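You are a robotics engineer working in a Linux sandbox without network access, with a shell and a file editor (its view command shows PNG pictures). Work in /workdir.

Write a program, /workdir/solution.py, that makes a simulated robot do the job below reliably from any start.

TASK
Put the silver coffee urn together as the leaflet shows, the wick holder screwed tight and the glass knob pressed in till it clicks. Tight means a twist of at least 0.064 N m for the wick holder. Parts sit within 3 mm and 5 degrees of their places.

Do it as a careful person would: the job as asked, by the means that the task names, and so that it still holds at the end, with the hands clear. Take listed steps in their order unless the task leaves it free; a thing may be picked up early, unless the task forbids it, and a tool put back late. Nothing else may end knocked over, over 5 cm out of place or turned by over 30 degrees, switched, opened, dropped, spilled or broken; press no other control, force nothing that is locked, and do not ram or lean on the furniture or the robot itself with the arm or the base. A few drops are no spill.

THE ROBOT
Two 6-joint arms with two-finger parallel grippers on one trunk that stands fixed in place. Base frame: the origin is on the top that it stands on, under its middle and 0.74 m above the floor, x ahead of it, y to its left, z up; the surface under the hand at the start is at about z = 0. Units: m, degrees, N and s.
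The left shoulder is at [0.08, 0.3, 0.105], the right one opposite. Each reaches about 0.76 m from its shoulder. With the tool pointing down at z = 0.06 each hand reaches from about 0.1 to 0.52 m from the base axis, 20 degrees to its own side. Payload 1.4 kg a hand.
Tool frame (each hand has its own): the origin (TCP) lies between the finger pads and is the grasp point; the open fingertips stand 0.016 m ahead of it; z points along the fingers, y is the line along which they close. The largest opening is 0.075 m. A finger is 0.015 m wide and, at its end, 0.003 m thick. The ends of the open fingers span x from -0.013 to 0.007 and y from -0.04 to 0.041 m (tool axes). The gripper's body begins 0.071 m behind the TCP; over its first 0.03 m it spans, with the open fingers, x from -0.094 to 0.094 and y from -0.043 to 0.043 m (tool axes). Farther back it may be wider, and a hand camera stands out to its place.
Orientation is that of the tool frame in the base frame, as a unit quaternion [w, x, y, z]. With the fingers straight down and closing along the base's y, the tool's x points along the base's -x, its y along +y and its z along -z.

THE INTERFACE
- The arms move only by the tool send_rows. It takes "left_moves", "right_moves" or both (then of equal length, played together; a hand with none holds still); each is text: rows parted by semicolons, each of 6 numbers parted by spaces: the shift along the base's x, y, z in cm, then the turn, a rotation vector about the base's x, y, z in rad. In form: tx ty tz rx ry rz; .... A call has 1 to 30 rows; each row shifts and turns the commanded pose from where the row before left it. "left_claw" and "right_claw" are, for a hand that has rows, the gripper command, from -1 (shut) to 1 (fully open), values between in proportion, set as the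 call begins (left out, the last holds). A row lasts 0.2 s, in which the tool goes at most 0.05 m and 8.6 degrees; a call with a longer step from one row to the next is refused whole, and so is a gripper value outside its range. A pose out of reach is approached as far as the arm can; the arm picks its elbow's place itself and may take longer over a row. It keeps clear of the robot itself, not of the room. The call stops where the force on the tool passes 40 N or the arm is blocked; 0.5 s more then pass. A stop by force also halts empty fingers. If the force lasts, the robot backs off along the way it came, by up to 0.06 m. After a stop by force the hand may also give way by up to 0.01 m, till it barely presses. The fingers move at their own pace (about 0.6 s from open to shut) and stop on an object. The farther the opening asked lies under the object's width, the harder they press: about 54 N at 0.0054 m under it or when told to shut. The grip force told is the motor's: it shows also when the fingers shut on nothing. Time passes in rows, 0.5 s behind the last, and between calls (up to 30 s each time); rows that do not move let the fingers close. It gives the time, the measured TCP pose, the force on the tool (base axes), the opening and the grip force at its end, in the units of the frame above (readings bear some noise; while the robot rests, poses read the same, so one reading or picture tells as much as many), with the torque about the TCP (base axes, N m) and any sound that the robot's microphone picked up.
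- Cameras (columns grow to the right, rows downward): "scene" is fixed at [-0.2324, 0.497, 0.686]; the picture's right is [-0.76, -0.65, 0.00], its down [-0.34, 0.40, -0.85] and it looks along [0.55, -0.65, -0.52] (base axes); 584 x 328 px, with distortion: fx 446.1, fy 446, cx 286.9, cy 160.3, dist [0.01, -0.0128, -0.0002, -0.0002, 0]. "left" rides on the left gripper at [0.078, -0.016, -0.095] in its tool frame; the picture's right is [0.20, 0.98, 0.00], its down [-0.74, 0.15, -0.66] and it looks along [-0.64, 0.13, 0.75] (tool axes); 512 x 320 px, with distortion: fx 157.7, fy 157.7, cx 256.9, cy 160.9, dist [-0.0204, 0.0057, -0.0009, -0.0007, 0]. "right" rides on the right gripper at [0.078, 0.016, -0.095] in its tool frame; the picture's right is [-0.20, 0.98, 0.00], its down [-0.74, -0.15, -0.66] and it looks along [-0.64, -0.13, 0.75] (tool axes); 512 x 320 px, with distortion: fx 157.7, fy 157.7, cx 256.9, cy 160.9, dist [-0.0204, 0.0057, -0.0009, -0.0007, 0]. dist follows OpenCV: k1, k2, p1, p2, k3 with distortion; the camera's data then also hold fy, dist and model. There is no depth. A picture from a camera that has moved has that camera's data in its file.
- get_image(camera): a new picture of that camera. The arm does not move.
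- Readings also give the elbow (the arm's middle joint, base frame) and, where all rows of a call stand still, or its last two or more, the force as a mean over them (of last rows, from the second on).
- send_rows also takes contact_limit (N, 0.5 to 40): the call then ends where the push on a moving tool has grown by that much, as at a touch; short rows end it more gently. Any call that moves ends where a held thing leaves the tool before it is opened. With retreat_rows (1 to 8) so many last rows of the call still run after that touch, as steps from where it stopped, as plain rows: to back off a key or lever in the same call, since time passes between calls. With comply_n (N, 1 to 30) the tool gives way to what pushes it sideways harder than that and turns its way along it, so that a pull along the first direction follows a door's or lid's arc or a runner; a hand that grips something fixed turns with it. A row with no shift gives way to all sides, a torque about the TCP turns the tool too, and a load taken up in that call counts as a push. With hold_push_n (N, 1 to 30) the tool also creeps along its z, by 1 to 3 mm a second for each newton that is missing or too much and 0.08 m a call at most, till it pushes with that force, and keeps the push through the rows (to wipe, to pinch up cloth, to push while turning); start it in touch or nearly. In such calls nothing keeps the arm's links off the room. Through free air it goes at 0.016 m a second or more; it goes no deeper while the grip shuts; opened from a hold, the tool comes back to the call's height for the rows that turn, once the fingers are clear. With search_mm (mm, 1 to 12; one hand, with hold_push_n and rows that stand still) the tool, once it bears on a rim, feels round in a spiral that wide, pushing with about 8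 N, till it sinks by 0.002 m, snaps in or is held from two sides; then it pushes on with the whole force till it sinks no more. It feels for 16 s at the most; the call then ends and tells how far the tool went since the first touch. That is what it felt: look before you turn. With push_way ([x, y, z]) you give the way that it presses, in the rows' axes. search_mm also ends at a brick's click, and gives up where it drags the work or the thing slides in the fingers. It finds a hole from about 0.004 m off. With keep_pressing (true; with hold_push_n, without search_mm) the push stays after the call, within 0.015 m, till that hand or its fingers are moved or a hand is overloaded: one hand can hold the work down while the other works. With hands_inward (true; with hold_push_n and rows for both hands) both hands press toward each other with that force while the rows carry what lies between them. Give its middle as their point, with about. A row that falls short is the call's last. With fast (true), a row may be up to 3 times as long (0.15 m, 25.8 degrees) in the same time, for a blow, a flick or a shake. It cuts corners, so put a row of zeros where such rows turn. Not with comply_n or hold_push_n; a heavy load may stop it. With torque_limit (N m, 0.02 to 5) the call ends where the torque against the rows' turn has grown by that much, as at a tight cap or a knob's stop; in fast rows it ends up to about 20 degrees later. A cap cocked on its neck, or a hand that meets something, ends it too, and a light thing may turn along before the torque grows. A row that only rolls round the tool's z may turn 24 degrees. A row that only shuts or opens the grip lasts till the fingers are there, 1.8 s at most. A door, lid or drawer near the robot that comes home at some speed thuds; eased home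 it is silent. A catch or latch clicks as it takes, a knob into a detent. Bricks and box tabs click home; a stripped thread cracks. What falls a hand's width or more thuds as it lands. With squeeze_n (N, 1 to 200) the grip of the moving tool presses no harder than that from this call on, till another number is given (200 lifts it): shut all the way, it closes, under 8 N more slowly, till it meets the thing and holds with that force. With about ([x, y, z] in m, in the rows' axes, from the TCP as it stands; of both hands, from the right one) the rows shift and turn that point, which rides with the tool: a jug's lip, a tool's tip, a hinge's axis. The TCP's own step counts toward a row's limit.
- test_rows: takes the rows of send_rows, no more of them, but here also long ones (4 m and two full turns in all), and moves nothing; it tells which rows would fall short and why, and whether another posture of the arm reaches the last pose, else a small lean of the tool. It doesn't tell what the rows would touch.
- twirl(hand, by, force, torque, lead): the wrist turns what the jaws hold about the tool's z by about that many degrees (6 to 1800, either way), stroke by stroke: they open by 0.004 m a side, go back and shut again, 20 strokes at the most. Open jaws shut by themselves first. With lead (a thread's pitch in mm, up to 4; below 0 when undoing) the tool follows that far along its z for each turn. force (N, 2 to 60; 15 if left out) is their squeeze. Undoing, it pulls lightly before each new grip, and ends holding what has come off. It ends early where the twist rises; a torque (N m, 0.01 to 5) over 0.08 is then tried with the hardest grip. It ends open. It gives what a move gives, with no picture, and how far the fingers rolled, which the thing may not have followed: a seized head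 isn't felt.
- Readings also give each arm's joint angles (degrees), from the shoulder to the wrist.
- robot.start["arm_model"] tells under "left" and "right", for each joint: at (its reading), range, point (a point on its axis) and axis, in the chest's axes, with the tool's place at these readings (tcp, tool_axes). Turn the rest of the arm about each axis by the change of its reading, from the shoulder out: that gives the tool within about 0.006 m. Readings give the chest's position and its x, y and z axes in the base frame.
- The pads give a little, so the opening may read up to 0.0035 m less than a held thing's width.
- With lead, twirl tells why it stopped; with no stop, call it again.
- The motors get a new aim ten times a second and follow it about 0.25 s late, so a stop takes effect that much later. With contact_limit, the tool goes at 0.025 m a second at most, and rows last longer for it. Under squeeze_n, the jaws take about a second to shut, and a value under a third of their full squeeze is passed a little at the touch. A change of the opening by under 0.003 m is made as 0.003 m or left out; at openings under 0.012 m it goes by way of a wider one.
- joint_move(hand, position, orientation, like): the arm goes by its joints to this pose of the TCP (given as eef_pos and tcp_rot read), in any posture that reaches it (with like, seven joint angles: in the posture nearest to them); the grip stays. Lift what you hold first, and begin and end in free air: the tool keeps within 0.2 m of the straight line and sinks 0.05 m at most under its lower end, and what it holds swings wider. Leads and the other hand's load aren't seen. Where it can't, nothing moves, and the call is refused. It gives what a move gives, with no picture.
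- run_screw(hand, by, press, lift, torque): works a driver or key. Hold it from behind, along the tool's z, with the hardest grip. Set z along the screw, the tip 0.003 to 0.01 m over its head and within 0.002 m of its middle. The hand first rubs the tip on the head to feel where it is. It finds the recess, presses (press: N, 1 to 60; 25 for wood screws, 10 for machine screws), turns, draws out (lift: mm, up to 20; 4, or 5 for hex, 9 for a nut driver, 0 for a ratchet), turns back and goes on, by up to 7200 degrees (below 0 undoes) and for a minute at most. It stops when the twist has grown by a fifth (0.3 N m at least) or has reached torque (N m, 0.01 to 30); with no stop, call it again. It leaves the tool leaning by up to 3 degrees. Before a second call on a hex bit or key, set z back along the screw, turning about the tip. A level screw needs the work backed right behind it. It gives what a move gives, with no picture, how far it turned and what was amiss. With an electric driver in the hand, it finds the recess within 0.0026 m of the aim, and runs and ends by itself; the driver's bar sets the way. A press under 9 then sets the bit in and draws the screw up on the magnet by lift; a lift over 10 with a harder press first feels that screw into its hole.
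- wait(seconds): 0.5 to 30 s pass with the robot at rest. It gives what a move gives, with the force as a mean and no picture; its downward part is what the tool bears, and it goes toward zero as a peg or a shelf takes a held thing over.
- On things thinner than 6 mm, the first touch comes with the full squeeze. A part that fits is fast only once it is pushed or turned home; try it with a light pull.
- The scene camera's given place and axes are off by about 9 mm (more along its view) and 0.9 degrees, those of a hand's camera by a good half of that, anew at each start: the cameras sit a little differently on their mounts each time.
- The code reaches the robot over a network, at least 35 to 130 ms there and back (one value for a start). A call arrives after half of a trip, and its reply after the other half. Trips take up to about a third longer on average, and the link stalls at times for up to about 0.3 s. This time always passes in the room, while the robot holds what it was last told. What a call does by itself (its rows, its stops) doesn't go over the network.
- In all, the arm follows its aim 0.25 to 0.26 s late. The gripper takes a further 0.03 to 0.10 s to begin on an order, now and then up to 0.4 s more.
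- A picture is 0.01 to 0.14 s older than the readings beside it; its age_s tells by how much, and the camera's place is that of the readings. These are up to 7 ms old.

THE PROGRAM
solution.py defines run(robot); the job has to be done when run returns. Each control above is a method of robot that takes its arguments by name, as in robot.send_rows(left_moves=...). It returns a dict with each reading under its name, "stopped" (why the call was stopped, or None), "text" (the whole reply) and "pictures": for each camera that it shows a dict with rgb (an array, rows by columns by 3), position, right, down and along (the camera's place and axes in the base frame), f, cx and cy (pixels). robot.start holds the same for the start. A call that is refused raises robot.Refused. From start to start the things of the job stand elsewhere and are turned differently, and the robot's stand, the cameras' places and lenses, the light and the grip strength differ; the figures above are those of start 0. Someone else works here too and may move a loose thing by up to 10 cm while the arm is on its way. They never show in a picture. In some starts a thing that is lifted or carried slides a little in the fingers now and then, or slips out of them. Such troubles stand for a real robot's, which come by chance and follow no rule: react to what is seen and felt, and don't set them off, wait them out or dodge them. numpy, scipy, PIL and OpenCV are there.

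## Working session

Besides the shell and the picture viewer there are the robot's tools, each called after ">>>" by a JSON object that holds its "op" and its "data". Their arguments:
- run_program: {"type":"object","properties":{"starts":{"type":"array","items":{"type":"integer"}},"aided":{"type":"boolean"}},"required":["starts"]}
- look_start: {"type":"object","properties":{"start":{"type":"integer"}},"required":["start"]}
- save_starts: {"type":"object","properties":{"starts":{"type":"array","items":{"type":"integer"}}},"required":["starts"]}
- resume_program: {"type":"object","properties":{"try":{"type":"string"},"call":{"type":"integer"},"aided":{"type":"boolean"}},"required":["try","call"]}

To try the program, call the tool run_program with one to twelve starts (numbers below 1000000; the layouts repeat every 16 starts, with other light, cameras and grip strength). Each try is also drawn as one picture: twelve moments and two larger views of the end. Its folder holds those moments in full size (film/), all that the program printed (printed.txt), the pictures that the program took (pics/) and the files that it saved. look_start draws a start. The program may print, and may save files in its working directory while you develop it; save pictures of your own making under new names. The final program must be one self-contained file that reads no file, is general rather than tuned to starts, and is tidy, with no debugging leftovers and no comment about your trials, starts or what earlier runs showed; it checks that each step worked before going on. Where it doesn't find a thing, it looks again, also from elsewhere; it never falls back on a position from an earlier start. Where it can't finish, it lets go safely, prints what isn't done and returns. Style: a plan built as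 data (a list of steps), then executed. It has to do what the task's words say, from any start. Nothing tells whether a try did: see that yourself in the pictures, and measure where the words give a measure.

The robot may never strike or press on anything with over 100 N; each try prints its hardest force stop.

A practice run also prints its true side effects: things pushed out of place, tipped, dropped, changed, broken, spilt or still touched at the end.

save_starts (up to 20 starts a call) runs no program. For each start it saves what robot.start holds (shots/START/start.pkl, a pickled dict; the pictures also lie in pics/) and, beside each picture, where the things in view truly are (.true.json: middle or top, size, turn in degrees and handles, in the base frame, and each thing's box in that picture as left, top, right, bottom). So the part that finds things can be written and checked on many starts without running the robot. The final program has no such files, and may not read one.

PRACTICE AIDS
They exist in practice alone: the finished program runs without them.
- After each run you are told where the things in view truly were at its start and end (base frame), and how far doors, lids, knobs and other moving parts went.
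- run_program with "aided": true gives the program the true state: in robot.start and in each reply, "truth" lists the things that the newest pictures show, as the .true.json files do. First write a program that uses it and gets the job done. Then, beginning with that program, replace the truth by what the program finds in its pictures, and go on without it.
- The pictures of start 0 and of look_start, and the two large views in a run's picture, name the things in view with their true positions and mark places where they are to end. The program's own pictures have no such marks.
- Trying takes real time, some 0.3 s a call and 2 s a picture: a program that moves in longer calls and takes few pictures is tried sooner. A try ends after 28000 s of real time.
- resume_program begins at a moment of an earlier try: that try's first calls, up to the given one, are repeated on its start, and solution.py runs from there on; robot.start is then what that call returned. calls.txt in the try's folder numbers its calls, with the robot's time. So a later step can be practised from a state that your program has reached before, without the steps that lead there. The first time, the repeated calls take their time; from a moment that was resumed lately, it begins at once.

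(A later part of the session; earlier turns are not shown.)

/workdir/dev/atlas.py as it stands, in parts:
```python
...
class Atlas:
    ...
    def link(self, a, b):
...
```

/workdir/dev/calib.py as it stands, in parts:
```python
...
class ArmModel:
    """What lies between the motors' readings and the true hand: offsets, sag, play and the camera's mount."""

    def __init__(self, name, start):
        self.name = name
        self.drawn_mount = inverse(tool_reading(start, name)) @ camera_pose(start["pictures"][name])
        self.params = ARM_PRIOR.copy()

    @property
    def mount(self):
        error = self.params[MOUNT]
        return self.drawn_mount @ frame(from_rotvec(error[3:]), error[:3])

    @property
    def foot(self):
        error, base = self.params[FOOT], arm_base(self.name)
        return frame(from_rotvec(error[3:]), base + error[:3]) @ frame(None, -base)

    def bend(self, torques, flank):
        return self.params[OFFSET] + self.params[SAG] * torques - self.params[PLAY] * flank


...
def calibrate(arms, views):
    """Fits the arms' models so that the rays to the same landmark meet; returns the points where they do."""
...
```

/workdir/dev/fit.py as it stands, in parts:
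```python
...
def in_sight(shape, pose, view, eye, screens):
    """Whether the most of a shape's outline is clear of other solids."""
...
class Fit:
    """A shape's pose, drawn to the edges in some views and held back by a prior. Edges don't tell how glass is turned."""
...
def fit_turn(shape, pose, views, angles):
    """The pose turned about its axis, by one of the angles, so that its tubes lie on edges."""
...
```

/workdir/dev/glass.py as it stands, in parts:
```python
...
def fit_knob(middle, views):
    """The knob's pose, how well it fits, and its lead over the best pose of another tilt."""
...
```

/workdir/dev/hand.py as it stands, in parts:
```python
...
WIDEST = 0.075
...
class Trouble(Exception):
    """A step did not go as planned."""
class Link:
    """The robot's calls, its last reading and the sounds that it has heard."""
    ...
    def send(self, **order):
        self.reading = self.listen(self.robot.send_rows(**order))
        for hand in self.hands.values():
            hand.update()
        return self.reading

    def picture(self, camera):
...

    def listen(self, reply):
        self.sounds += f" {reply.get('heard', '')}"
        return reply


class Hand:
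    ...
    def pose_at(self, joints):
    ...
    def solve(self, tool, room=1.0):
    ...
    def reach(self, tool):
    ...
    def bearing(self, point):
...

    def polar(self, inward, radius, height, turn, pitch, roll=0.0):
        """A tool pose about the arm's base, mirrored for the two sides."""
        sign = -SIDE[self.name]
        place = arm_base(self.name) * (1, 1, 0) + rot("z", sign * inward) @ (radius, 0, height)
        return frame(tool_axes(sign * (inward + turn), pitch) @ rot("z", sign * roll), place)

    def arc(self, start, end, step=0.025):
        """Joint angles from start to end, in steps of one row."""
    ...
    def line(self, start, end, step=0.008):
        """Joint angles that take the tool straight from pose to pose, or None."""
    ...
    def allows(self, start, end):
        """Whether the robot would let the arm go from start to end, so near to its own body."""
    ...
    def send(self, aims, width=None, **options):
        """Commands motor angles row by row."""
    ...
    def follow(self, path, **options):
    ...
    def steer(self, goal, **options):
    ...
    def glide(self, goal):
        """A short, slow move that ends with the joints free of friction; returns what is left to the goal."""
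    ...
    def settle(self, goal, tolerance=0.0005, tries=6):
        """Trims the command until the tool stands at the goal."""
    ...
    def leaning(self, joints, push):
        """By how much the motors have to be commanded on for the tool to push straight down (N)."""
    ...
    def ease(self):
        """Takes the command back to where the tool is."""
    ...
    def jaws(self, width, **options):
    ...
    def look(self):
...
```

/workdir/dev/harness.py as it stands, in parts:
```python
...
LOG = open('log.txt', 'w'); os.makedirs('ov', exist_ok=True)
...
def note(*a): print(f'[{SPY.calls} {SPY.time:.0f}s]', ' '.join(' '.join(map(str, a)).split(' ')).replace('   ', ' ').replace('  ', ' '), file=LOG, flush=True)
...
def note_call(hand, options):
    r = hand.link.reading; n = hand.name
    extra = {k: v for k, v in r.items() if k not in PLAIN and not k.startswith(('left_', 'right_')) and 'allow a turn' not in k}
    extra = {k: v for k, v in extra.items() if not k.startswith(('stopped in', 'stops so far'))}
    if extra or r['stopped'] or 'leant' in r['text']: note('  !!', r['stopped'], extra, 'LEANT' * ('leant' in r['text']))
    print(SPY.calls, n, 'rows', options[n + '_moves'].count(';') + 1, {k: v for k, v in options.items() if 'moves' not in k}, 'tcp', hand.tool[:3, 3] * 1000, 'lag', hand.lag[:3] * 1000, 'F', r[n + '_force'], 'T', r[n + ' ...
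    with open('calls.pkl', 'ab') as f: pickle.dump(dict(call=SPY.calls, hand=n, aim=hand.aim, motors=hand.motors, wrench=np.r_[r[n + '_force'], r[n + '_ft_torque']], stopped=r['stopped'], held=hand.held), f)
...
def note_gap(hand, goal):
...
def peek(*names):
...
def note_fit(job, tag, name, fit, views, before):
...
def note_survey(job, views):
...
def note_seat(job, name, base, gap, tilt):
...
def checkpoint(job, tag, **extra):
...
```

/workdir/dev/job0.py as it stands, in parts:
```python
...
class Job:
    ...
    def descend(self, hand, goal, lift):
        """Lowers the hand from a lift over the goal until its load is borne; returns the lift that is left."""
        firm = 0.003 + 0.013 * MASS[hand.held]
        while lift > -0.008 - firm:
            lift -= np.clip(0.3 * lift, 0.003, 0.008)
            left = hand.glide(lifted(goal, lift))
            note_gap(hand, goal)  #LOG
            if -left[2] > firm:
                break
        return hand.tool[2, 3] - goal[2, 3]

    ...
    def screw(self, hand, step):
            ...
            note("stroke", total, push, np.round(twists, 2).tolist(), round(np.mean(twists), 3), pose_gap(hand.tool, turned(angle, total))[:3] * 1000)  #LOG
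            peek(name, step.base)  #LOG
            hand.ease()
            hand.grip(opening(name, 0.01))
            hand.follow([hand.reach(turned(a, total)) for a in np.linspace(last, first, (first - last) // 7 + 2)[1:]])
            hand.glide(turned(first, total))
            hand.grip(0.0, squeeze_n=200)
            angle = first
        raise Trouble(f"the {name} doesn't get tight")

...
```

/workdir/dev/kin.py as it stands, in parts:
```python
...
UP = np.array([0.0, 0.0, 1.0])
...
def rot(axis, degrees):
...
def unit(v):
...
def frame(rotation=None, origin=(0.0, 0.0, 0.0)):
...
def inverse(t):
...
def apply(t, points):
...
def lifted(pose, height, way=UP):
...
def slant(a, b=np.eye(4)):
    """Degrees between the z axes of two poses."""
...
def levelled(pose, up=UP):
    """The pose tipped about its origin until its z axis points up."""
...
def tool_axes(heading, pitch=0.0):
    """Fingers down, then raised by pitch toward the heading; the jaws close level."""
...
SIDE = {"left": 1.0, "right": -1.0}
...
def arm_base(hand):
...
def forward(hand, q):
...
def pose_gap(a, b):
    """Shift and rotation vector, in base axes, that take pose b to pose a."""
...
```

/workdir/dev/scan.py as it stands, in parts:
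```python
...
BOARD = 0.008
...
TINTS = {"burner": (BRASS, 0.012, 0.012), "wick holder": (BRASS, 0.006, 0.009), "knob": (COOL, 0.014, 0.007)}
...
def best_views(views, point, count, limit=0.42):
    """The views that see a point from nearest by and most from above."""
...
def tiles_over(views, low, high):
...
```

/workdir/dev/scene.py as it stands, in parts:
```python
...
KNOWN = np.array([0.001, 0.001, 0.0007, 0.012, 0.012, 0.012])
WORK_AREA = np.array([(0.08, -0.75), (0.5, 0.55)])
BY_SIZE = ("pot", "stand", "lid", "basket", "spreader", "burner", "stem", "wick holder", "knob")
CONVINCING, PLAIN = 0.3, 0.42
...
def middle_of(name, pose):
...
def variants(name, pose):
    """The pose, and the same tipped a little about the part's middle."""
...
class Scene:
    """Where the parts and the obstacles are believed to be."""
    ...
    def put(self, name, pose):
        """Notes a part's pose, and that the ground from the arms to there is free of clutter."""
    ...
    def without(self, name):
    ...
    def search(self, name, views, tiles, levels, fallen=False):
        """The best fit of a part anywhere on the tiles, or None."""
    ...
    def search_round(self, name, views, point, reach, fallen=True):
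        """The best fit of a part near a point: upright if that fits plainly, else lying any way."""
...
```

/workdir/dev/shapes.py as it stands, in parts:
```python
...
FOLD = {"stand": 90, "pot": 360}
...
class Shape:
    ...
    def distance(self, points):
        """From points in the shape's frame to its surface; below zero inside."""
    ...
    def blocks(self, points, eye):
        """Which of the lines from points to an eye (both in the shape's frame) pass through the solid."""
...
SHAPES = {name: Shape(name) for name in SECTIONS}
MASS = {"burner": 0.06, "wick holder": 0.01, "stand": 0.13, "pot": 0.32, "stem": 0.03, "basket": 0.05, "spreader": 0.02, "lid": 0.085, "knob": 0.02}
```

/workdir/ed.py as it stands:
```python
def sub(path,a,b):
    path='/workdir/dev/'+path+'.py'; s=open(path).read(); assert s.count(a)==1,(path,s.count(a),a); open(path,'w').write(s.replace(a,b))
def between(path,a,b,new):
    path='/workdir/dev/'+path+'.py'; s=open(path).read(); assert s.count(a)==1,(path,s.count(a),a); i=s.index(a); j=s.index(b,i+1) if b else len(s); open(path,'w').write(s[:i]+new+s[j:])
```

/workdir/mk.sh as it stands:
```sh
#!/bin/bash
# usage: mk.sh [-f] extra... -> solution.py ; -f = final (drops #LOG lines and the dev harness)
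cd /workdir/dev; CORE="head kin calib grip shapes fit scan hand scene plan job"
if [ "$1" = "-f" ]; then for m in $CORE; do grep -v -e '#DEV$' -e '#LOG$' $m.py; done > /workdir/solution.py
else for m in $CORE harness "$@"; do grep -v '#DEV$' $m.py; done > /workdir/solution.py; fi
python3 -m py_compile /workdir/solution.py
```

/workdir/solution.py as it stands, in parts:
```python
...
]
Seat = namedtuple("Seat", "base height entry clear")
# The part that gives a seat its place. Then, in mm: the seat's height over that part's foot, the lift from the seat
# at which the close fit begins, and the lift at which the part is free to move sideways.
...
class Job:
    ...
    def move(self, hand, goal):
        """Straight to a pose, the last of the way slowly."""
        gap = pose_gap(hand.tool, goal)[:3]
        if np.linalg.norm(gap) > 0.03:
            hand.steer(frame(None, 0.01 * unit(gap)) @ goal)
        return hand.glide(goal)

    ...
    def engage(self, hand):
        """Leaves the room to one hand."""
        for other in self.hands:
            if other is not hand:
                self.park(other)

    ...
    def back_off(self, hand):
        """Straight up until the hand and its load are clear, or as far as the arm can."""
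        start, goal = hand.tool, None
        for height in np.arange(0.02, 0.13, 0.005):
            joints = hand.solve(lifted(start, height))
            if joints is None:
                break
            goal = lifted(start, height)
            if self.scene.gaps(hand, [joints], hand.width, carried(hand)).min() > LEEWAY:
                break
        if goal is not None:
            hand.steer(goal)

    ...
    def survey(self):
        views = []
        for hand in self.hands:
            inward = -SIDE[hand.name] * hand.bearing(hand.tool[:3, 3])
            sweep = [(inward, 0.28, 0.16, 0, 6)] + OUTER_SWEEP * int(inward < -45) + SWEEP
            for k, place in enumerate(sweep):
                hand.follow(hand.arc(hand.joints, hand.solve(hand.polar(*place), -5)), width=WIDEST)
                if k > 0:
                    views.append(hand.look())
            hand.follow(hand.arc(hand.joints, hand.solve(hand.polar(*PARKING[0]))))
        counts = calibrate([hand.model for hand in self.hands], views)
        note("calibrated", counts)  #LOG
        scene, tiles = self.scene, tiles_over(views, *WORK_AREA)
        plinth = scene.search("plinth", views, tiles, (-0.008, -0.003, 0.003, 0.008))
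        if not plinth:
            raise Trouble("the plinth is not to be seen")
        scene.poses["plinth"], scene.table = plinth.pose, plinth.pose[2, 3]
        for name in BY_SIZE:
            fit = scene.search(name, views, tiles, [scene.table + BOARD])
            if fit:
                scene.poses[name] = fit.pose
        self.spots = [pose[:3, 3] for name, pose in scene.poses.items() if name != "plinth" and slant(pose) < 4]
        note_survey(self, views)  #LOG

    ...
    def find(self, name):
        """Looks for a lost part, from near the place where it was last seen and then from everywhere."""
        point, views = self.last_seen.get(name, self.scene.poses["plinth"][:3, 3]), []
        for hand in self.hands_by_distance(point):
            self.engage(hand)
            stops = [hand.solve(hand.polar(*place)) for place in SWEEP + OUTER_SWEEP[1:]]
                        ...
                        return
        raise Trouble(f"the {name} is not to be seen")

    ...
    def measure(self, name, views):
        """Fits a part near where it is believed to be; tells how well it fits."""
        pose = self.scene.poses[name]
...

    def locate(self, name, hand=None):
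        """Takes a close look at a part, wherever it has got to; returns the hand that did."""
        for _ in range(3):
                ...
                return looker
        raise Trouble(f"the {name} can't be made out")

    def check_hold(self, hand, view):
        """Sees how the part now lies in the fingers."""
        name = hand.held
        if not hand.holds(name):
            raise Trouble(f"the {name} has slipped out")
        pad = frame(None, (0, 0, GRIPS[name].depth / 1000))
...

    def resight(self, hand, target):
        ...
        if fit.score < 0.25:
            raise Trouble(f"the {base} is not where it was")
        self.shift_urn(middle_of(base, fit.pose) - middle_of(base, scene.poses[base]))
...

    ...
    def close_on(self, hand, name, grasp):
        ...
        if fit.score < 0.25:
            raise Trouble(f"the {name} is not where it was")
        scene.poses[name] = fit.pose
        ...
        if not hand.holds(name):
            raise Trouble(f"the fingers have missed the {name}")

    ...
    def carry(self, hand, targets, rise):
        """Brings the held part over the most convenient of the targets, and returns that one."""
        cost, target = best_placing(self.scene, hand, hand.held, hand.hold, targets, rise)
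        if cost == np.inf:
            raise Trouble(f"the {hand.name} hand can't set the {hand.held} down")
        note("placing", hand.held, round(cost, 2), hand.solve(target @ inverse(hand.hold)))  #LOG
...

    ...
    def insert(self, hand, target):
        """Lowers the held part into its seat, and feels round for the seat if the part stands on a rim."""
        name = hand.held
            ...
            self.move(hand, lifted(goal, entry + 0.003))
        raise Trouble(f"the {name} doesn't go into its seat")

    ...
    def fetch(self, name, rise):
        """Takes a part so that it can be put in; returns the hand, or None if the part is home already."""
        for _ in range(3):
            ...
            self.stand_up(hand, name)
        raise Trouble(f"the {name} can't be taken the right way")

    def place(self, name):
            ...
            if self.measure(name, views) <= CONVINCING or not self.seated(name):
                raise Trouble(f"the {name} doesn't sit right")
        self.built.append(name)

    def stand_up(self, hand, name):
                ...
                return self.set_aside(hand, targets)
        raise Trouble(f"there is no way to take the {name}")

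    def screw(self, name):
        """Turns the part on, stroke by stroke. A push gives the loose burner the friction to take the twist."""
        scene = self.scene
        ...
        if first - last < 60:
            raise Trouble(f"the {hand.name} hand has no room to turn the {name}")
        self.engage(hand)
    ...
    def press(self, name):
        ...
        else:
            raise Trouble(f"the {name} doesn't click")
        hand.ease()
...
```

```bash
cd /workdir && sed -i 's/fit scan hand scene/fit scan glass hand scene/' mk.sh && sed -i 's/^PLAIN = /USUAL = /; s/k not in PLAIN/k not in USUAL/' dev/harness.py && cat > dev/plan.py <<'EOF'
from scene import *  #DEV

# ----------------------------------------------------------------- planning
Grip = namedtuple("Grip", "span height depth offset pitch squeeze")
Grasp = namedtuple("Grasp", "grip spin pitch side")
# In mm: the width gripped, the height of the grip on the part, how far past the TCP it lies on the pads and how far
# from the part's axis; then the best pitch of the fingers (degrees) and the squeeze (N). A part is put in with its
# first grip; the second serves to stand it up.
GRIPS = {
    "burner": [Grip(44.8, 12.5, 11.5, 0, 5, 30)],
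    "wick holder": [Grip(26, 6.5, 12, 0, 0, 30)],
    "stand": [Grip(5.5, 56, 5, 33.2, 10, 200), Grip(5.3, 2.7, 5, 46.5, 150, 200)],
    "pot": [Grip(3.2, 81, 3, 41.3, 20, 200)],
    "stem": [Grip(5.2, 81, 8, 0, 35, 200), Grip(5.2, 54, 13, 0, 60, 200)],
    "basket": [Grip(13, 25, 8, 0, 30, 200), Grip(60, 16, 6, 0, 60, 20)],
    "spreader": [Grip(13, 10.5, 12, 0, 20, 200), Grip(62, 1.5, 12, 0, 120, 20)],
    "lid": [Grip(26.6, 29.5, 12, 0, 25, 200)],
    "knob": [Grip(26.6, 15, 11, 0, 25, 30)],
}
HOVER, LEEWAY, HANDY = 0.045, 0.015, 0.28


def opening(grip, slack=0.014):
    return min(grip.span / 1000 + slack, WIDEST)


def carried(hand):
    return (hand.held, hand.hold) if hand.held else None


def cheapest(options, *stages):
    """The best of some (price, thing) once each stage has added its price. Stages are asked only where it matters."""
    queue = sorted((price, k, 0, thing) for k, (price, thing) in enumerate(options))
    while queue and queue[0][0] < np.inf:
        price, k, done, thing = heapq.heappop(queue)
        if done == len(stages):
            return price, thing
        heapq.heappush(queue, (price + stages[done](thing), k, done + 1, thing))
    return np.inf, None


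def route(scene, hand, goal, width):
    """Legs of joint angles that lead to the goal clear of everything, and low where a part is carried."""
    start, load = hand.joints, carried(hand)
    needed = np.minimum(np.minimum(scene.gaps(hand, [start], width, load), scene.gaps(hand, [goal], width, load)) - 0.002, LEEWAY)

    def free(a, b):
        return np.all(scene.gaps(hand, hand.arc(a, b, 0.015), width, load) >= needed) and hand.allows(a, b)

    def price(*stops):
        heights = np.array([forward(hand.name, joints)[2, 3] if load else 0 for joints in stops])
        return np.linalg.norm(np.diff(stops, axis=0) * (3, 3, 3, 1.5, 1, 0.7), axis=1) @ (1 + 12 * (heights[1:] + heights[:-1]))

    if free(start, goal):
        return [goal]
    random, vias = np.random.default_rng(0), []
    for spread in np.linspace(0.15, 1, 700):
        near = hand.pose_at(start + random.uniform(-0.1, 1.1) * (goal - start))
        aside, rise = spread * random.normal(0, 0.07, 2), spread * random.uniform(0, 0.25)
        axes = rot("z", spread * random.normal(0, 30)) @ near[:3, :3] @ rot("y", -spread * random.uniform(-20, 50))
        joints = hand.solve(frame(axes, near[:3, 3] + (*aside, rise)), 3)
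        if joints is not None and np.all(scene.gaps(hand, [joints], width, load) >= np.minimum(needed + 0.01, LEEWAY + 0.005)):
            vias.append(joints)
    for via in sorted(vias, key=lambda via: price(start, via, goal))[:150]:
        if free(start, via) and free(via, goal):
            return [via, goal]
    outward = [via for via in sorted(vias, key=lambda via: price(start, via))[:120:2] if free(start, via)]
    inward = [via for via in sorted(vias, key=lambda via: price(via, goal))[:120:2] if free(via, goal)]
    for pair in sorted(product(outward, inward), key=lambda pair: price(start, *pair, goal))[:900:3]:
        if free(*pair):
            return [*pair, goal]
    raise Trouble(f"the {hand.name} arm has no clear way")


def strain(scene, hand, start, tool, width, ignore=(), strict=True):
    """How awkward it is for the hand to come straight from a start to a pose; infinite if it can't."""
    room, margin = (4, 0.001) if strict else (1, -0.002)
    if hand.solve(tool, room) is None or hand.solve(start, room) is None:
        return np.inf
    path = hand.line(start, tool, 0.012)
    gaps = scene.gaps(hand, path, width, None, ignore) if path else -np.ones(1)
    if gaps.min() < margin:
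        return np.inf
    crowding = np.sum(np.maximum(1 - gaps / LEEWAY, 0)**2)
    return 3 * crowding + 2 * max(1 - min(map(hand.room, path)) / 10, 0)**2 + (path[-1][4] / 45)**2 + (path[-1][5] / 100)**2


def veto(hand, start, tool, spare=0.004):
    """Infinite if the robot wouldn't let the hand come from a start to a pose, with a little to spare."""
    inward = -spare * rot("z", hand.bearing(tool[:3, 3]))[:, 0]
    ends = [hand.solve(frame(None, inward) @ pose, 0) for pose in (start, lifted(tool, -spare))]
    return 0 if all(joints is not None for joints in ends) and hand.allows(*ends) else np.inf


def grasp_pose(grasp):
    """The tool's pose in the part's frame."""
    grip = grasp.grip
    on_part = frame(rot("z", grasp.spin)) @ frame(tool_axes(0, grasp.pitch), (0, grasp.side * grip.offset / 1000, grip.height / 1000))
    return on_part @ frame(None, (0.001, 0, -grip.depth / 1000))


def approach(pose, grasp, distance):
    """The tool's pose, some way short of a grasp: above it, or along the part's axis where a finger goes inside a rim."""
    way = np.sign(np.cos(np.radians(grasp.pitch))) * pose[:3, 2] if grasp.grip.offset else UP
    return lifted(pose @ grasp_pose(grasp), distance, way)


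def grasps(name, pose, direct):
    """Priced grasps from above: those with which a part can be put in directly, or else all."""
    downhill, options = np.degrees(np.arctan2(-pose[2, 1], -pose[2, 0])), []
    for grip in GRIPS[name][:1] if direct else GRIPS[name]:
        pitches = grip.pitch + (np.arange(-35, 31, 5) if direct else np.arange(-180, 180, 10))
        for spin, pitch, side in product(range(0, 360, 10), pitches, (1, -1) if grip.offset else (1,)):
            _, across, ahead = pose[2, :3] @ rot("z", downhill + spin) @ tool_axes(0, pitch)
            if ahead < -0.25 and abs(across) < 0.43:
                options.append((np.log1p(((pitch - grip.pitch) / 15)**2) + 6 * across**2, Grasp(grip, downhill + spin, pitch, side)))
    return options


def best_placing(scene, hand, grip, hold, targets, rise, strict=True):
    """The price of setting a part down at the best of some priced targets, and that target."""
    def ends(target):
        return lifted(target, rise) @ inverse(hold), target @ inverse(hold)

    return cheapest(targets, lambda target: strain(scene, hand, *ends(target), opening(grip, 0.009), strict=strict),
                    lambda target: veto(hand, *ends(target), 0.004 if strict else 0.001))


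def best_grasp(scene, hand, name, direct, targets_for, rise):
    """The grasp that suits both taking a part and setting it down at one of the targets for that hold, or None."""
    pose, others, placings = scene.poses[name], scene.without(name), {}

    def ends(grasp):
        return approach(pose, grasp, HOVER), approach(pose, grasp, 0)

    def placing(grasp):
        kind, hold = grasp._replace(spin=round(grasp.spin) % 90 if name == "pot" else 0), inverse(grasp_pose(grasp))
        if kind not in placings:
            placings[kind] = best_placing(others, hand, grasp.grip, hold, targets_for(hold), rise)[0]
        return placings[kind]

    return cheapest(grasps(name, pose, direct), lambda grasp: strain(scene, hand, *ends(grasp), opening(grasp.grip)),
                    placing, lambda grasp: veto(hand, *ends(grasp)))[1]


def free_spots(scene, places, name, user):
    """Places where parts have stood, or between them, priced by how crowded they are and how handy for a hand."""
    spots = [(a + b) / 2 for k, a in enumerate(places) for b in places[k:] if np.linalg.norm(a - b) < 0.19]
    clearances = [scene.clearance(name, frame(None, spot)) for spot in spots]
    return [(((np.linalg.norm((spot - arm_base(user.name))[:2]) - HANDY) / 0.08)**2 + 2 - clearance / 0.03, spot)
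            for spot, clearance in zip(spots, clearances) if clearance > 0.006]


def spot_targets(hand, name, hold, spots, limit):
    """Priced poses, tilted less than a limit, in which a held part could be set down; the more upright the better."""
    targets = []
    for turn, pitch in product(range(-90, 91, 30), range(-50, 71, 10)):
        turned = frame(tool_axes(turn, pitch) @ hold[:3, :3])
        laid = SHAPES[name].laid((levelled(turned) if slant(turned) < 7 else turned)[:3, :3], np.zeros(3))
        if slant(laid) < limit:
            targets += [(price + slant(laid) / 6, frame(rot("z", hand.bearing(spot)), spot) @ laid) for price, spot in spots]
    return targets


def stations(scene, hand, name, wishes, width, aims):
    """Joint angles for a good look at a part, one set for each wished turn and pitch; aims are its places in the tool's frame."""
    shape, pose, chosen = SHAPES[name], scene.poses[name], []
    top = middle_of(name, pose) + 0.3 * shape.height * UP
    marks = apply(pose, shape.skin[::len(shape.skin) // 25])
    screens = [(other, inverse(place)) for other, place in scene.screens(name) if np.linalg.norm(place[:2, 3] - top[:2]) < 0.15]
    options = [(turn, pitch, aim[2] - aims[0][2], frame(tool_axes(hand.bearing(top) + turn, pitch), top) @ frame(None, -aim))
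               for turn, pitch, aim in product(range(-105, 106, 15), range(-40, 61, 10), aims)]

    def blindness(tool):
        joints = hand.solve(tool, 3)
        if joints is None or scene.gaps(hand, [joints], width).min() < LEEWAY:
            return np.inf
        eye = apply(tool, hand.model.mount[:3, 3])
        hidden = np.any([other.blocks(apply(to_other, marks), apply(to_other, eye)) for other, to_other in screens] + [np.zeros(len(marks), bool)], 0)
        return 4 * hidden.mean() + sum(6 * max(1 - np.linalg.norm(eye - apply(other, hand.model.mount[:3, 3])) / 0.04, 0) for other in chosen)

    for wish in wishes:
        priced = [(25 * farther + ((turn - wish[0]) / 20)**2 + ((pitch - wish[1]) / 20)**2, tool) for turn, pitch, farther, tool in options]
        tool = cheapest(priced, blindness, lambda tool: veto(hand, lifted(tool, 0.004), tool))[1]
        if tool is None:
            raise Trouble(f"the {hand.name} hand can't get a look at the {name}")
        chosen.append(tool)
    stops = [hand.solve(tool) for tool in chosen]
    return min(stops, stops[::-1], key=lambda order: np.linalg.norm(order[0] - hand.joints))
EOF
cat > dev/job.py <<'EOF'
from plan import *  #DEV

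# ------------------------------------------------------------------ the job
PLAN = [
    ("survey", "table"),
    ("place", "burner"),
    ("place", "wick holder"),
    ("screw", "wick holder"),
    ("place", "stand"),
    ("place", "pot"),
    ("place", "stem"),
    ("place", "basket"),
    ("place", "spreader"),
    ("place", "lid"),
    ("place", "knob"),
    ("press", "knob"),
    ("leave", "urn"),
]
Seat = namedtuple("Seat", "base height entry clear")
# The part that gives a seat its place. Then, in mm: the seat's height over that part's foot, the lift from the seat
# at which the close fit begins, and the lift at which the part is free to move sideways.
SEATS = {
    "burner": Seat("plinth", 8, 6, 6),
    "wick holder": Seat("burner", 25.3, 5, 5),
    "stand": Seat("plinth", 8, 6, 44),
    "pot": Seat("stand", 55.7, 5, 5),
    "stem": Seat("pot", 5.5, 9, 83),
    "basket": Seat("pot", 45.5, 49, 49),
    "spreader": Seat("pot", 77.8, 17, 17),
    "lid": Seat("pot", 82.7, 5, 12),
    "knob": Seat("lid", 28, 5, 5),
}
THREAD, THREAD_PITCH, TIGHT, ROLL_FRICTION = 720, 0.002, 0.064, 0.065
PROBES = [np.zeros(3)] + [radius * rot("z", angle)[0] for radius, count in ((0.0014, 6), (0.0027, 8)) for angle in np.arange(count) * 360 / count]
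# Tool poses about an arm's base: degrees inward, radius, height, then turn, pitch and roll of the tool.
SWEEP = [(0, 0.30, 0.155, 0, 6), (-20, 0.29, 0.16, 20, 8), (-25, 0.20, 0.165, 10, 3), (0, 0.18, 0.165, 0, 3), (25, 0.18, 0.165, 0, 3),
         (50, 0.19, 0.165, -5, 3), (55, 0.29, 0.16, -15, 8), (28, 0.30, 0.16, 0, 8), (28, 0.30, 0.20, -25, 25), (50, 0.32, 0.22, -45, 35, 10),
         (55, 0.26, 0.26, -35, 42, -20), (30, 0.24, 0.28, -10, 42, -25), (5, 0.23, 0.25, 25, 35, -10), (-15, 0.26, 0.22, 40, 35, 15),
         (-5, 0.32, 0.2, 25, 50, 30), (10, 0.31, 0.28, 0, 55, 10), (35, 0.34, 0.2, -15, 55, -15), (20, 0.26, 0.18, 10, 25, 20)]
OUTER_SWEEP = [(-65, 0.29, 0.16, 20, 8), (-45, 0.2, 0.165, 0, 3), (-40, 0.29, 0.16, -10, 8)]
PARKING = [(-20, 0.2, 0.17, 0, 5), (-45, 0.22, 0.17, 0, 5), (45, 0.22, 0.17, 0, 5), (-60, 0.22, 0.17, 0, 5)]
# Turn and pitch of the tool for a close look at a part, and for a look at the knob's silhouette.
CLOSE_LOOKS, LOW_LOOKS = [(-40, 15), (40, 15)], [(-70, 50), (-25, 50), (25, 50), (70, 50), (30, 0)]
IN_HAND = np.array([0.001, 0.001, 0.001, 0.03, 0.04, 0.03])
IN_SEAT = np.array([0.001, 0.001, 0.0005, 0.003, 0.003, 0.003])
FINGERTIP = np.array([0.004, 0.0, 0.016])
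SET_DOWN, SERVES, UPRIGHT = 0.025, 0.56, 25
ATTEMPTS = 6


class Job:
    def __init__(self, robot):
        self.link, self.scene = Link(robot), Scene()
        self.hands, self.built, self.places = list(self.link.hands.values()), ["plinth"], []
        self.busy, self.attempt, self.doubt, self.turned = self.hands[0], 0, False, 0

    # -- getting about

    def go(self, hand, joints, width=None):
        for stop in route(self.scene, hand, joints, max(width or 0, hand.width)):
            hand.follow(hand.arc(hand.joints, stop), width=width)

    def move(self, hand, goal):
        """Straight to a pose, the last of the way slowly."""
        gap = pose_gap(hand.tool, goal)[:3]
        if np.linalg.norm(gap) > 0.03:
            hand.steer(frame(None, 0.01 * unit(gap)) @ goal)
        return hand.glide(goal)

    def park(self, hand):
        for place in PARKING:
            joints = hand.solve(hand.polar(*place))
            if joints is not None and self.scene.gaps(hand, [joints], hand.width).min() > 0.04:
                if np.abs(joints - hand.joints).max() > 2:
                    self.go(hand, joints)
                return

    def engage(self, hand):
        """Leaves the room to one hand."""
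        for other in self.hands:
            if other is not hand:
                self.park(other)
        self.busy = hand

    def hands_for(self, name):
        """The hands, first the one that is nearer to a part and can also get to the urn."""
        urn = self.scene.poses["plinth"]
        part = self.scene.poses.get(name, urn)
        return sorted(self.hands, key=lambda hand: (hand.distance(urn) > SERVES, hand.distance(part)))

    def back_off(self, hand):
        """Straight up until the hand and its load are clear, or as far as the arm can."""
        start, goal = hand.tool, None
        for height in np.arange(0.02, 0.13, 0.005):
            joints = hand.solve(lifted(start, height))
            if joints is None:
                break
            goal = lifted(start, height)
            if self.scene.gaps(hand, [joints], hand.width, carried(hand)).min() > LEEWAY:
                break
        if goal is not None:
            hand.steer(goal)

    # -- looking

    def sweep(self, hand):
        """Views of the table from all over an arm's reach, a little different at each attempt."""
        inward, views = -SIDE[hand.name] * hand.bearing(hand.tool[:3, 3]), []
        hand.follow(hand.arc(hand.joints, hand.solve(hand.polar(inward, 0.28, 0.16, 0, 6), -5)), width=WIDEST)
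        for place in OUTER_SWEEP * int(inward < -45) + SWEEP:
            hand.follow(hand.arc(hand.joints, hand.solve(hand.polar(place[0] + 3 * self.attempt, *place[1:]), -5)))
            views.append(hand.look())
        hand.follow(hand.arc(hand.joints, hand.solve(hand.polar(*PARKING[0]), -5)))
        return views

    def survey(self, _):
        """Calibrates the arms and their cameras, and finds all the parts."""
        views = [view for hand in self.hands for view in self.sweep(hand)]
        self.take_stock(views, calibrate([hand.model for hand in self.hands], views))
        note_survey(self, views)  #LOG
        for name in BY_SIZE:
            if name not in self.scene.poses:
                self.find(name)

    def take_stock(self, views, landmarks):
        scene, tiles = Scene(landmarks), tiles_over(views, *WORK_AREA)
        plinth = scene.search("plinth", views, tiles, (-0.008, -0.003, 0.003, 0.008))
        if not plinth:
            raise Trouble("the plinth is not to be seen")
        self.scene, scene.table = scene, plinth.pose[2, 3]
        scene.put("plinth", plinth.pose)
        for name in BY_SIZE:
            fit = scene.search(name, views, tiles, [scene.table + BOARD] + [scene.table] * (name in TINTS))
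            if fit:
                scene.put(name, fit.pose)
        self.places = [pose[:3, 3] for pose in scene.poses.values() if slant(pose) < 4 and abs(pose[2, 3] - scene.table - BOARD) < 0.0035]

    def find(self, name):
        """Looks for a lost part, from near the place where it was last seen and then from everywhere."""
        scene, views = self.scene, []
        last = scene.poses.get(name, scene.poses["plinth"])
        for hand in sorted(self.hands, key=lambda hand: hand.distance(last)):
            self.engage(hand)
            stops = [hand.solve(hand.polar(place[0] + 3 * self.attempt, *place[1:])) for place in SWEEP + OUTER_SWEEP[1:]]
            stops = [joints for joints in stops if joints is not None and scene.gaps(hand, [joints], WIDEST).min() > 0.03]
            stops.sort(key=lambda joints: np.linalg.norm(hand.pose_at(joints)[:3, 3] - last[:3, 3]))
            for count, joints in enumerate(stops, 1):
                self.go(hand, joints, WIDEST)
                views.append(hand.look())
                if count in (5, len(stops)):
                    fit = scene.search_round(name, views, last[:3, 3], 0.05 + 0.02 * len(views))
                    if fit and (fit.score > PLAIN or count == len(stops)):
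                        return scene.put(name, fit.pose)
        raise Trouble(f"the {name} is not to be seen")

    def views_of(self, hand, name, wishes, width, aims):
        views = []
        self.engage(hand)
        for joints in stations(self.scene, hand, name, wishes, width, np.array(aims)):
            self.go(hand, joints, width)
            views.append(hand.look())
        return views

    def close_views(self, hand, name):
        aims = [(0.04 + 0.5 * SHAPES[name].radius + farther) * UP for farther in (0, 0.012, 0.025, 0.05, 0.08)]
        views = self.views_of(hand, name, CLOSE_LOOKS, opening(GRIPS[name][0]) if name in GRIPS else WIDEST, aims)
        self.watch([other for other in self.scene.poses if other != name and other not in self.built], views)
        return views

    def watch(self, names, views):
        """Follows loose parts that have been moved, as far as the views show them."""
        scene = self.scene
        for name in names:
            middle = middle_of(name, scene.poses[name])
            near = best_views(views, middle, 2, 0.3)
            if near and Fit(SHAPES[name], scene.poses[name], near, 3 * KNOWN, scene.screens(name)).score < 0.25:
                fit = scene.search_round(name, views, middle, 0.11, fallen=False)
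                if fit and fit.score > PLAIN:
                    note("WATCH", name, middle * 1000, middle_of(name, fit.pose) * 1000, round(fit.score, 2))  #LOG
                    scene.put(name, fit.pose)

    def measure(self, name, views):
        """Fits a part near where it is believed to be; tells how well it fits."""
        scene, pose = self.scene, self.scene.poses[name]
        fit = scene.fit(name, variants(name, pose), views)
        if name in SEATS and self.from_home(name, pose) < 0.02:
            home = self.home(name)
            guess = frame(levelled(pose, home[:3, 2])[:3, :3], home[:3, 3])
            seated = Fit(SHAPES[name], guess, views, IN_SEAT, scene.screens(name))
            note("   free %.2f tilt %.1f, seated %.2f" % (fit.score, slant(fit.pose), seated.score))  #LOG
            fit = seated if seated.score > max(fit.score - 0.04, CONVINCING) else fit
        if name in FOLD:
            fit.pose = fit_turn(SHAPES[name], fit.pose, views, range(0, FOLD[name], 3))
        note_fit(self, "inspect", name, fit, views, pose)  #LOG
        if fit.score > CONVINCING:
            scene.put(name, fit.pose)
        return fit.score

    def locate(self, name, hand=None):
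        """Takes a close look at a part, wherever it has got to; returns the hand that did."""
        scene = self.scene
        scene.refuted[name] = []
        for _ in range(5):
            before = middle_of(name, scene.poses[name])
            looker = hand or min(self.hands_for(name), key=lambda hand: hand.distance(scene.poses[name]) > SERVES)
            views = self.close_views(looker, name)
            score = self.measure(name, views)
            other = scene.search_round(name, views, before, 0.12) if score < 0.45 else None
            if other and other.score > max(score + 0.08, 0.38):
                scene.put(name, other.pose)
            elif score <= CONVINCING:
                scene.refuted[name].append(before)
                self.find(name)
            elif np.linalg.norm(middle_of(name, scene.poses[name]) - before) < 0.015:
                return looker
        raise Trouble(f"the {name} can't be made out")

    def study(self, hand, name):
        """Sees from its silhouettes how the knob lies; tells whether that is beyond doubt."""
        aims = [hand.model.mount[:3, 3] + distance * rot("y", -20)[:, 2] for distance in (0.06, 0.07, 0.085, 0.1, 0.13, 0.16)]
        views = self.views_of(hand, name, LOW_LOOKS, WIDEST, aims)
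        pose, score, lead = fit_knob(middle_of(name, self.scene.poses[name]), views)
        note_knob(self, views, pose, score, lead)  #LOG
        self.scene.put(name, pose)
        return lead > 0.01

    def check_hold(self, hand, view):
        """Sees how the part now lies in the fingers."""
        name, shape, screens = hand.held, SHAPES[hand.held], self.scene.screens(hand.held)
        if not hand.holds:
            raise Trouble(f"the {name} has slipped out")
        if in_sight(shape, hand.hold, view, hand.model.mount, screens):
            pad = frame(None, (0, 0, hand.grip.depth / 1000))
            slides = [(0, 0), (0, 0.002), (0, 0.004), (0, 0.007), (-4, 0), (4, 0), (-9, 0), (9, 0), (-16, 0), (16, 0)]
            fits = [Fit(shape, pad @ frame(rot("y", angle), way * UP) @ inverse(pad) @ hand.hold, [view], IN_HAND, screens, held=True)
                    for angle, way in slides if angle == 0 or not shape.glass]
            fit = max(fits, key=lambda fit: fit.score - 0.04 * (fit is not fits[0]))
            note_fit(self, "held", name, fit, [view], hand.hold)  #LOG
            if fit.score > 0.25:
                hand.hold = fit.pose

    def resight(self, hand, target):
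        """Corrects the hold and the place of the urn from a picture taken with the next part in hand; returns the new target."""
        scene, base, view = self.scene, SEATS[hand.held].base, hand.look()
        self.check_hold(hand, view)
        screens = scene.screens(base) + [(SHAPES[hand.held], view.tool @ hand.hold)]
        fit = Fit(SHAPES[base], scene.poses[base], [view], KNOWN, screens)
        note_fit(self, "base", base, fit, [view], scene.poses[base])  #LOG
        if fit.score < 0.25:
            raise Trouble(f"the {base} is not where it was")
        self.shift(self.built, middle_of(base, fit.pose) - middle_of(base, scene.poses[base]))
        return frame(target[:3, :3], self.goal(hand.held)[:3, 3])

    def shift(self, names, way):
        for name in names:
            self.scene.put(name, frame(None, way) @ self.scene.poses[name])

    # -- the seats

    def home(self, name):
        return self.scene.poses[SEATS[name].base] @ frame(None, SEATS[name].height / 1000 * UP)

    def from_home(self, name, pose):
        return np.linalg.norm(middle_of(name, pose) - middle_of(name, self.home(name)))

    def goal(self, name):
        """The upright pose from which a part, lifted, is right at the mouth of its seat."""
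        entry = SEATS[name].entry / 1000
        return lifted(levelled(self.home(name) @ frame(None, entry * UP)), -entry)

    def seat_targets(self, name):
        return [(0, self.goal(name) @ frame(rot("z", turn))) for turn in range(0, 360, 90 if name == "pot" else 10)]

    def seated(self, name):
        pose, home = self.scene.poses[name], self.home(name)
        gap = middle_of(name, pose) - middle_of(name, home)
        note_seat(self, name, SEATS[name].base, gap, slant(pose, home))  #LOG
        return np.linalg.norm(gap[:2]) < 0.004 and -0.008 < gap[2] < 0.0035 and slant(pose, home) < 3 + 0.1 / SHAPES[name].radius

    # -- handling

    def grasp_for(self, hand, name, direct):
        """The best grasp for putting a part in directly, or else for setting it down in a better way; or None."""
        scene, tilt = self.scene, slant(self.scene.poses[name])
        if direct:
            return best_grasp(scene, hand, name, True, lambda hold: self.seat_targets(name), SEATS[name].clear / 1000 + LEEWAY)
        spots = free_spots(scene, self.places, name, self.hands_for(name)[0])
        return best_grasp(scene, hand, name, False, lambda hold: spot_targets(hand, name, hold, spots, max(tilt - 20, 15)), SET_DOWN)

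    def choose(self, name, ready):
        """The hand and the grasp for a part, and whether they will put it in directly."""
        for hand, direct in product(self.hands_for(name), (True, False) if ready else (False,)):
            grasp = self.grasp_for(hand, name, direct)
            if grasp:
                return hand, grasp, direct
        raise Trouble(f"there is no way to take the {name}")

    def close_on(self, hand, name, grasp):
        scene, shape, pose = self.scene, SHAPES[name], self.scene.poses[name]
        self.go(hand, hand.reach(approach(pose, grasp, HOVER)), opening(grasp.grip))
        hand.glide(approach(pose, grasp, 0.02))
        view = hand.look()
        if in_sight(shape, pose, view, view.pose, scene.screens(name)):
            fit = Fit(shape, pose, [view], KNOWN, scene.screens(name))
            note_fit(self, "hover", name, fit, [view], pose)  #LOG
            if fit.score < 0.25:
                raise Trouble(f"the {name} is not where it was")
            scene.put(name, fit.pose)
        hand.settle(approach(scene.poses[name], grasp, 0), 0.0008, 3)
        self.pinch(hand, name, grasp.grip, grasp.grip.squeeze)

    def pinch(self, hand, name, grip, squeeze):
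        hand.grip = grip
        hand.jaws(0.0, squeeze_n=squeeze)
        if not hand.holds:
            raise Trouble(f"the fingers have missed the {name}")

    def take(self, hand, name, grasp):
        note("grasp", name, hand.name, grasp.grip.span, "pitch", grasp.pitch, hand.solve(approach(self.scene.poses[name], grasp, 0)))  #LOG
        self.close_on(hand, name, grasp)
        hand.held, hand.hold = name, inverse(hand.tool) @ self.scene.poses.pop(name)
        hand.hold[1, 3] = inverse(grasp_pose(grasp))[1, 3]
        self.built, self.link.sounds, self.turned = [other for other in self.built if other != name], "", 0
        self.back_off(hand)
        self.check_hold(hand, hand.look())

    def carry(self, hand, targets, rise):
        """Brings the held part over the most convenient of the targets, and returns that one."""
        price, target = best_placing(self.scene, hand, hand.grip, hand.hold, targets, rise, strict=False)
        if target is None:
            raise Trouble(f"the {hand.name} hand can't set the {hand.held} down")
        note("placing", hand.held, round(price, 2), "tilt %.0f" % slant(target), target[:3, 3] * 1000, hand.solve(target @ inverse(hand.hold)))  #LOG
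        self.go(hand, hand.reach(lifted(target, rise) @ inverse(hand.hold)))
        return target

    def descend(self, hand, goal, lift, entry=0.0):
        """Lowers the hand from a lift over the goal until its load is borne; returns the lift that is left."""
        firm = 0.003 + 0.02 * MASS.get(hand.held, 0)
        while lift > -0.012 - firm:
            lift -= 0.005 if lift > entry - 0.004 or lift < 0.004 else min(0.014, lift + 0.001)
            borne = -hand.glide(lifted(goal, lift))[2] > firm
            note_gap(hand, goal)  #LOG
            if borne:
                break
        return hand.tool[2, 3] - goal[2, 3]

    def insert(self, hand, target):
        """Lowers the held part into its seat, and feels round for the seat if the part stands on a rim."""
        name = hand.held
        entry = SEATS[name].entry / 1000
        for offset in PROBES:
            self.move(hand, lifted(target, entry + 0.004) @ inverse(hand.hold))
            target = self.resight(hand, target)
            goal = frame(None, offset) @ target @ inverse(hand.hold)
            hand.settle(lifted(goal, entry + 0.003), 0.0005)
            note_gap(hand, goal)  #LOG
            left = self.descend(hand, goal, entry + 0.003, entry)
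            note("LEFT", name, offset * 1000, round(left * 1000, 1))  #LOG
            if left < min(0.55 * entry, 0.005):
                return
        raise Trouble(f"the {name} doesn't go into its seat")

    def let_go(self, hand):
        hand.ease()
        self.scene.put(hand.held, hand.tool @ hand.hold)
        hand.held, hand.trim = None, np.zeros(6)
        hand.jaws(opening(hand.grip, 0.009))
        self.back_off(hand)

    def set_aside(self, hand):
        """Sets the held part down on a free spot, as upright as the hold allows."""
        spots = free_spots(self.scene, self.places, hand.held, self.hands_for(hand.held)[0] if hand.distance(self.home("burner")) > SERVES else hand)
        goal = self.carry(hand, spot_targets(hand, hand.held, hand.hold, spots, 180), SET_DOWN) @ inverse(hand.hold)
        hand.settle(lifted(goal, 0.012), 0.001, 3)
        self.descend(hand, goal, 0.012)
        self.let_go(hand)

    def fetch(self, name):
        """Takes a part so that it can be put in; returns the hand, or None if the part is home already."""
        hand = None
        for looks in range(8):
            looker = self.locate(name, hand)
            if self.seated(name):
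                return None
            sure = not SHAPES[name].glass or self.from_home(name, self.scene.poses[name]) > 0.03 and (self.study(looker, name) or looks > 2)
            hand, grasp, direct = self.choose(name, sure and slant(self.scene.poses[name]) < UPRIGHT)
            if hand is looker:
                self.take(hand, name, grasp)
                if direct:
                    return hand
                self.set_aside(hand)
        raise Trouble(f"the {name} can't be taken the right way")

    def check_seat(self, hand, name):
        if self.measure(name, self.close_views(hand, name)) <= CONVINCING or not self.seated(name):
            raise Trouble(f"the {name} doesn't sit right")

    # -- the steps

    def place(self, name):
        """Puts a part into its seat, unless it is seen to be there."""
        hand = self.fetch(name)
        if hand:
            target = self.carry(hand, self.seat_targets(name), SEATS[name].clear / 1000 + LEEWAY)
            self.insert(hand, self.resight(hand, target))
            self.let_go(hand)
            self.check_seat(hand, name)
        self.built += [name] * (name not in self.built)

    def screw(self, name):
        """Turns the part on, stroke by stroke. A push gives the loose burner the friction to take the twist."""
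        if self.attempt:
            self.place(name)
        scene, hand, grip = self.scene, self.busy, GRIPS[name][0]
        axis, width = frame(rot("z", hand.bearing(scene.poses[name][:3, 3])), self.goal(name)[:3, 3]), opening(grip, 0.01)

        def tool(angle, turned, height=0.0):
            return lifted(axis, height - THREAD_PITCH * min(turned, THREAD) / 360) @ grasp_pose(Grasp(grip, angle, 0, 1))

        free = [strain(scene, hand, tool(angle, THREAD, 0.03), tool(angle, THREAD), width, self.built) < np.inf for angle in range(-80, 81, 10)]
        start, end = 10 * ((free[8:] + [False]).index(False) - 1), -10 * ((free[8::-1] + [False]).index(False) - 1)
        if start - end < 60:
            raise Trouble(f"the {hand.name} hand has no room to turn the {name}")
        self.go(hand, hand.reach(tool(start, self.turned, 0.03)), width)
        for _ in range((THREAD + 900) // (start - end)):
            hand.settle(tool(start, self.turned), 0.001, 3)
            self.pinch(hand, name, grip, 200)
            twist = self.stroke(hand, tool, start, end)
            hand.ease()
            hand.jaws(width)
            if twist > 2 * TIGHT:
                print(f"the {name} is tight: {twist:.2f} N m after {self.turned} degrees")
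                scene.put(name, lifted(axis, -THREAD_PITCH * THREAD / 360))
                return self.back_off(hand)
            hand.follow([hand.reach(tool(angle, self.turned)) for angle in np.linspace(end, start, (start - end) // 7 + 2)[1:]])
        raise Trouble(f"the {name} doesn't get tight")

    def stroke(self, hand, tool, start, end):
        """One turn of the wrist under a push that grows toward the thread's end; returns the twist that has lasted."""
        push = 6 if self.turned < THREAD - 150 else min(16 + max(self.turned - THREAD - 200, 0) / 60, 28)
        offset, twists = hand.motors - hand.reach(tool(start, self.turned)), [0] * 4
        hand.send([hand.motors + hand.leaning(hand.motors, push * share) for share in (0.25, 0.5, 0.75, 1)])
        stride = 20 if push > 6 else start - end
        for angle in range(start, end, -stride):
            turn = min(stride, angle - end)
            path = [hand.reach(tool(angle - part, self.turned + part)) + offset for part in np.linspace(0, turn, turn // 6 + 2)[1:]]
            hand.send([motors + hand.leaning(motors, push) for motors in path])
            self.turned += turn
            twists.append(hand.twist - ROLL_FRICTION)
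            if sorted(twists[-4:])[1] > 2 * TIGHT:
                break
        note("stroke", self.turned, push, np.round(twists[4:], 2).tolist())  #LOG
        return sorted(twists[-4:])[1]

    def press(self, name):
        """Pushes the knob till it clicks. A knob that twice fails to is taken off and put on anew."""
        if self.attempt and not self.link.clicked:
            if self.attempt % 2 == 0:
                self.locate(name)
                hand, grasp, _ = self.choose(name, False)
                self.take(hand, name, grasp)
                self.set_aside(hand)
            self.place(name)
        hand = self.busy
        if not self.link.clicked:
            self.push(hand, name)
            hand.ease()
            self.back_off(hand)
        self.check_seat(hand, name)

    def push(self, hand, name):
        """Pushes on a part's top with shut fingers, ever harder, until it clicks."""
        top = apply(self.goal(name), SHAPES[name].height * UP)
        options = [((pitch / 20)**2, frame(tool_axes(hand.bearing(top), pitch), top) @ frame(None, -FINGERTIP)) for pitch in range(10, 60, 5)]
        goal = cheapest(options, lambda tool: strain(self.scene, hand, lifted(tool, SET_DOWN), tool, 0.0, [name]))[1]
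        if goal is None:
            raise Trouble(f"the {hand.name} hand can't get at the top of the {name}")
        self.go(hand, hand.reach(lifted(goal, SET_DOWN)), 0.0)
        hand.settle(lifted(goal, 0.005), 0.0007)
        left = self.descend(hand, goal, 0.005)
        note("TOUCH", round(left * 1000, 1), hand.joints, 180 - slant(goal))  #LOG
        if abs(left) > 0.005:
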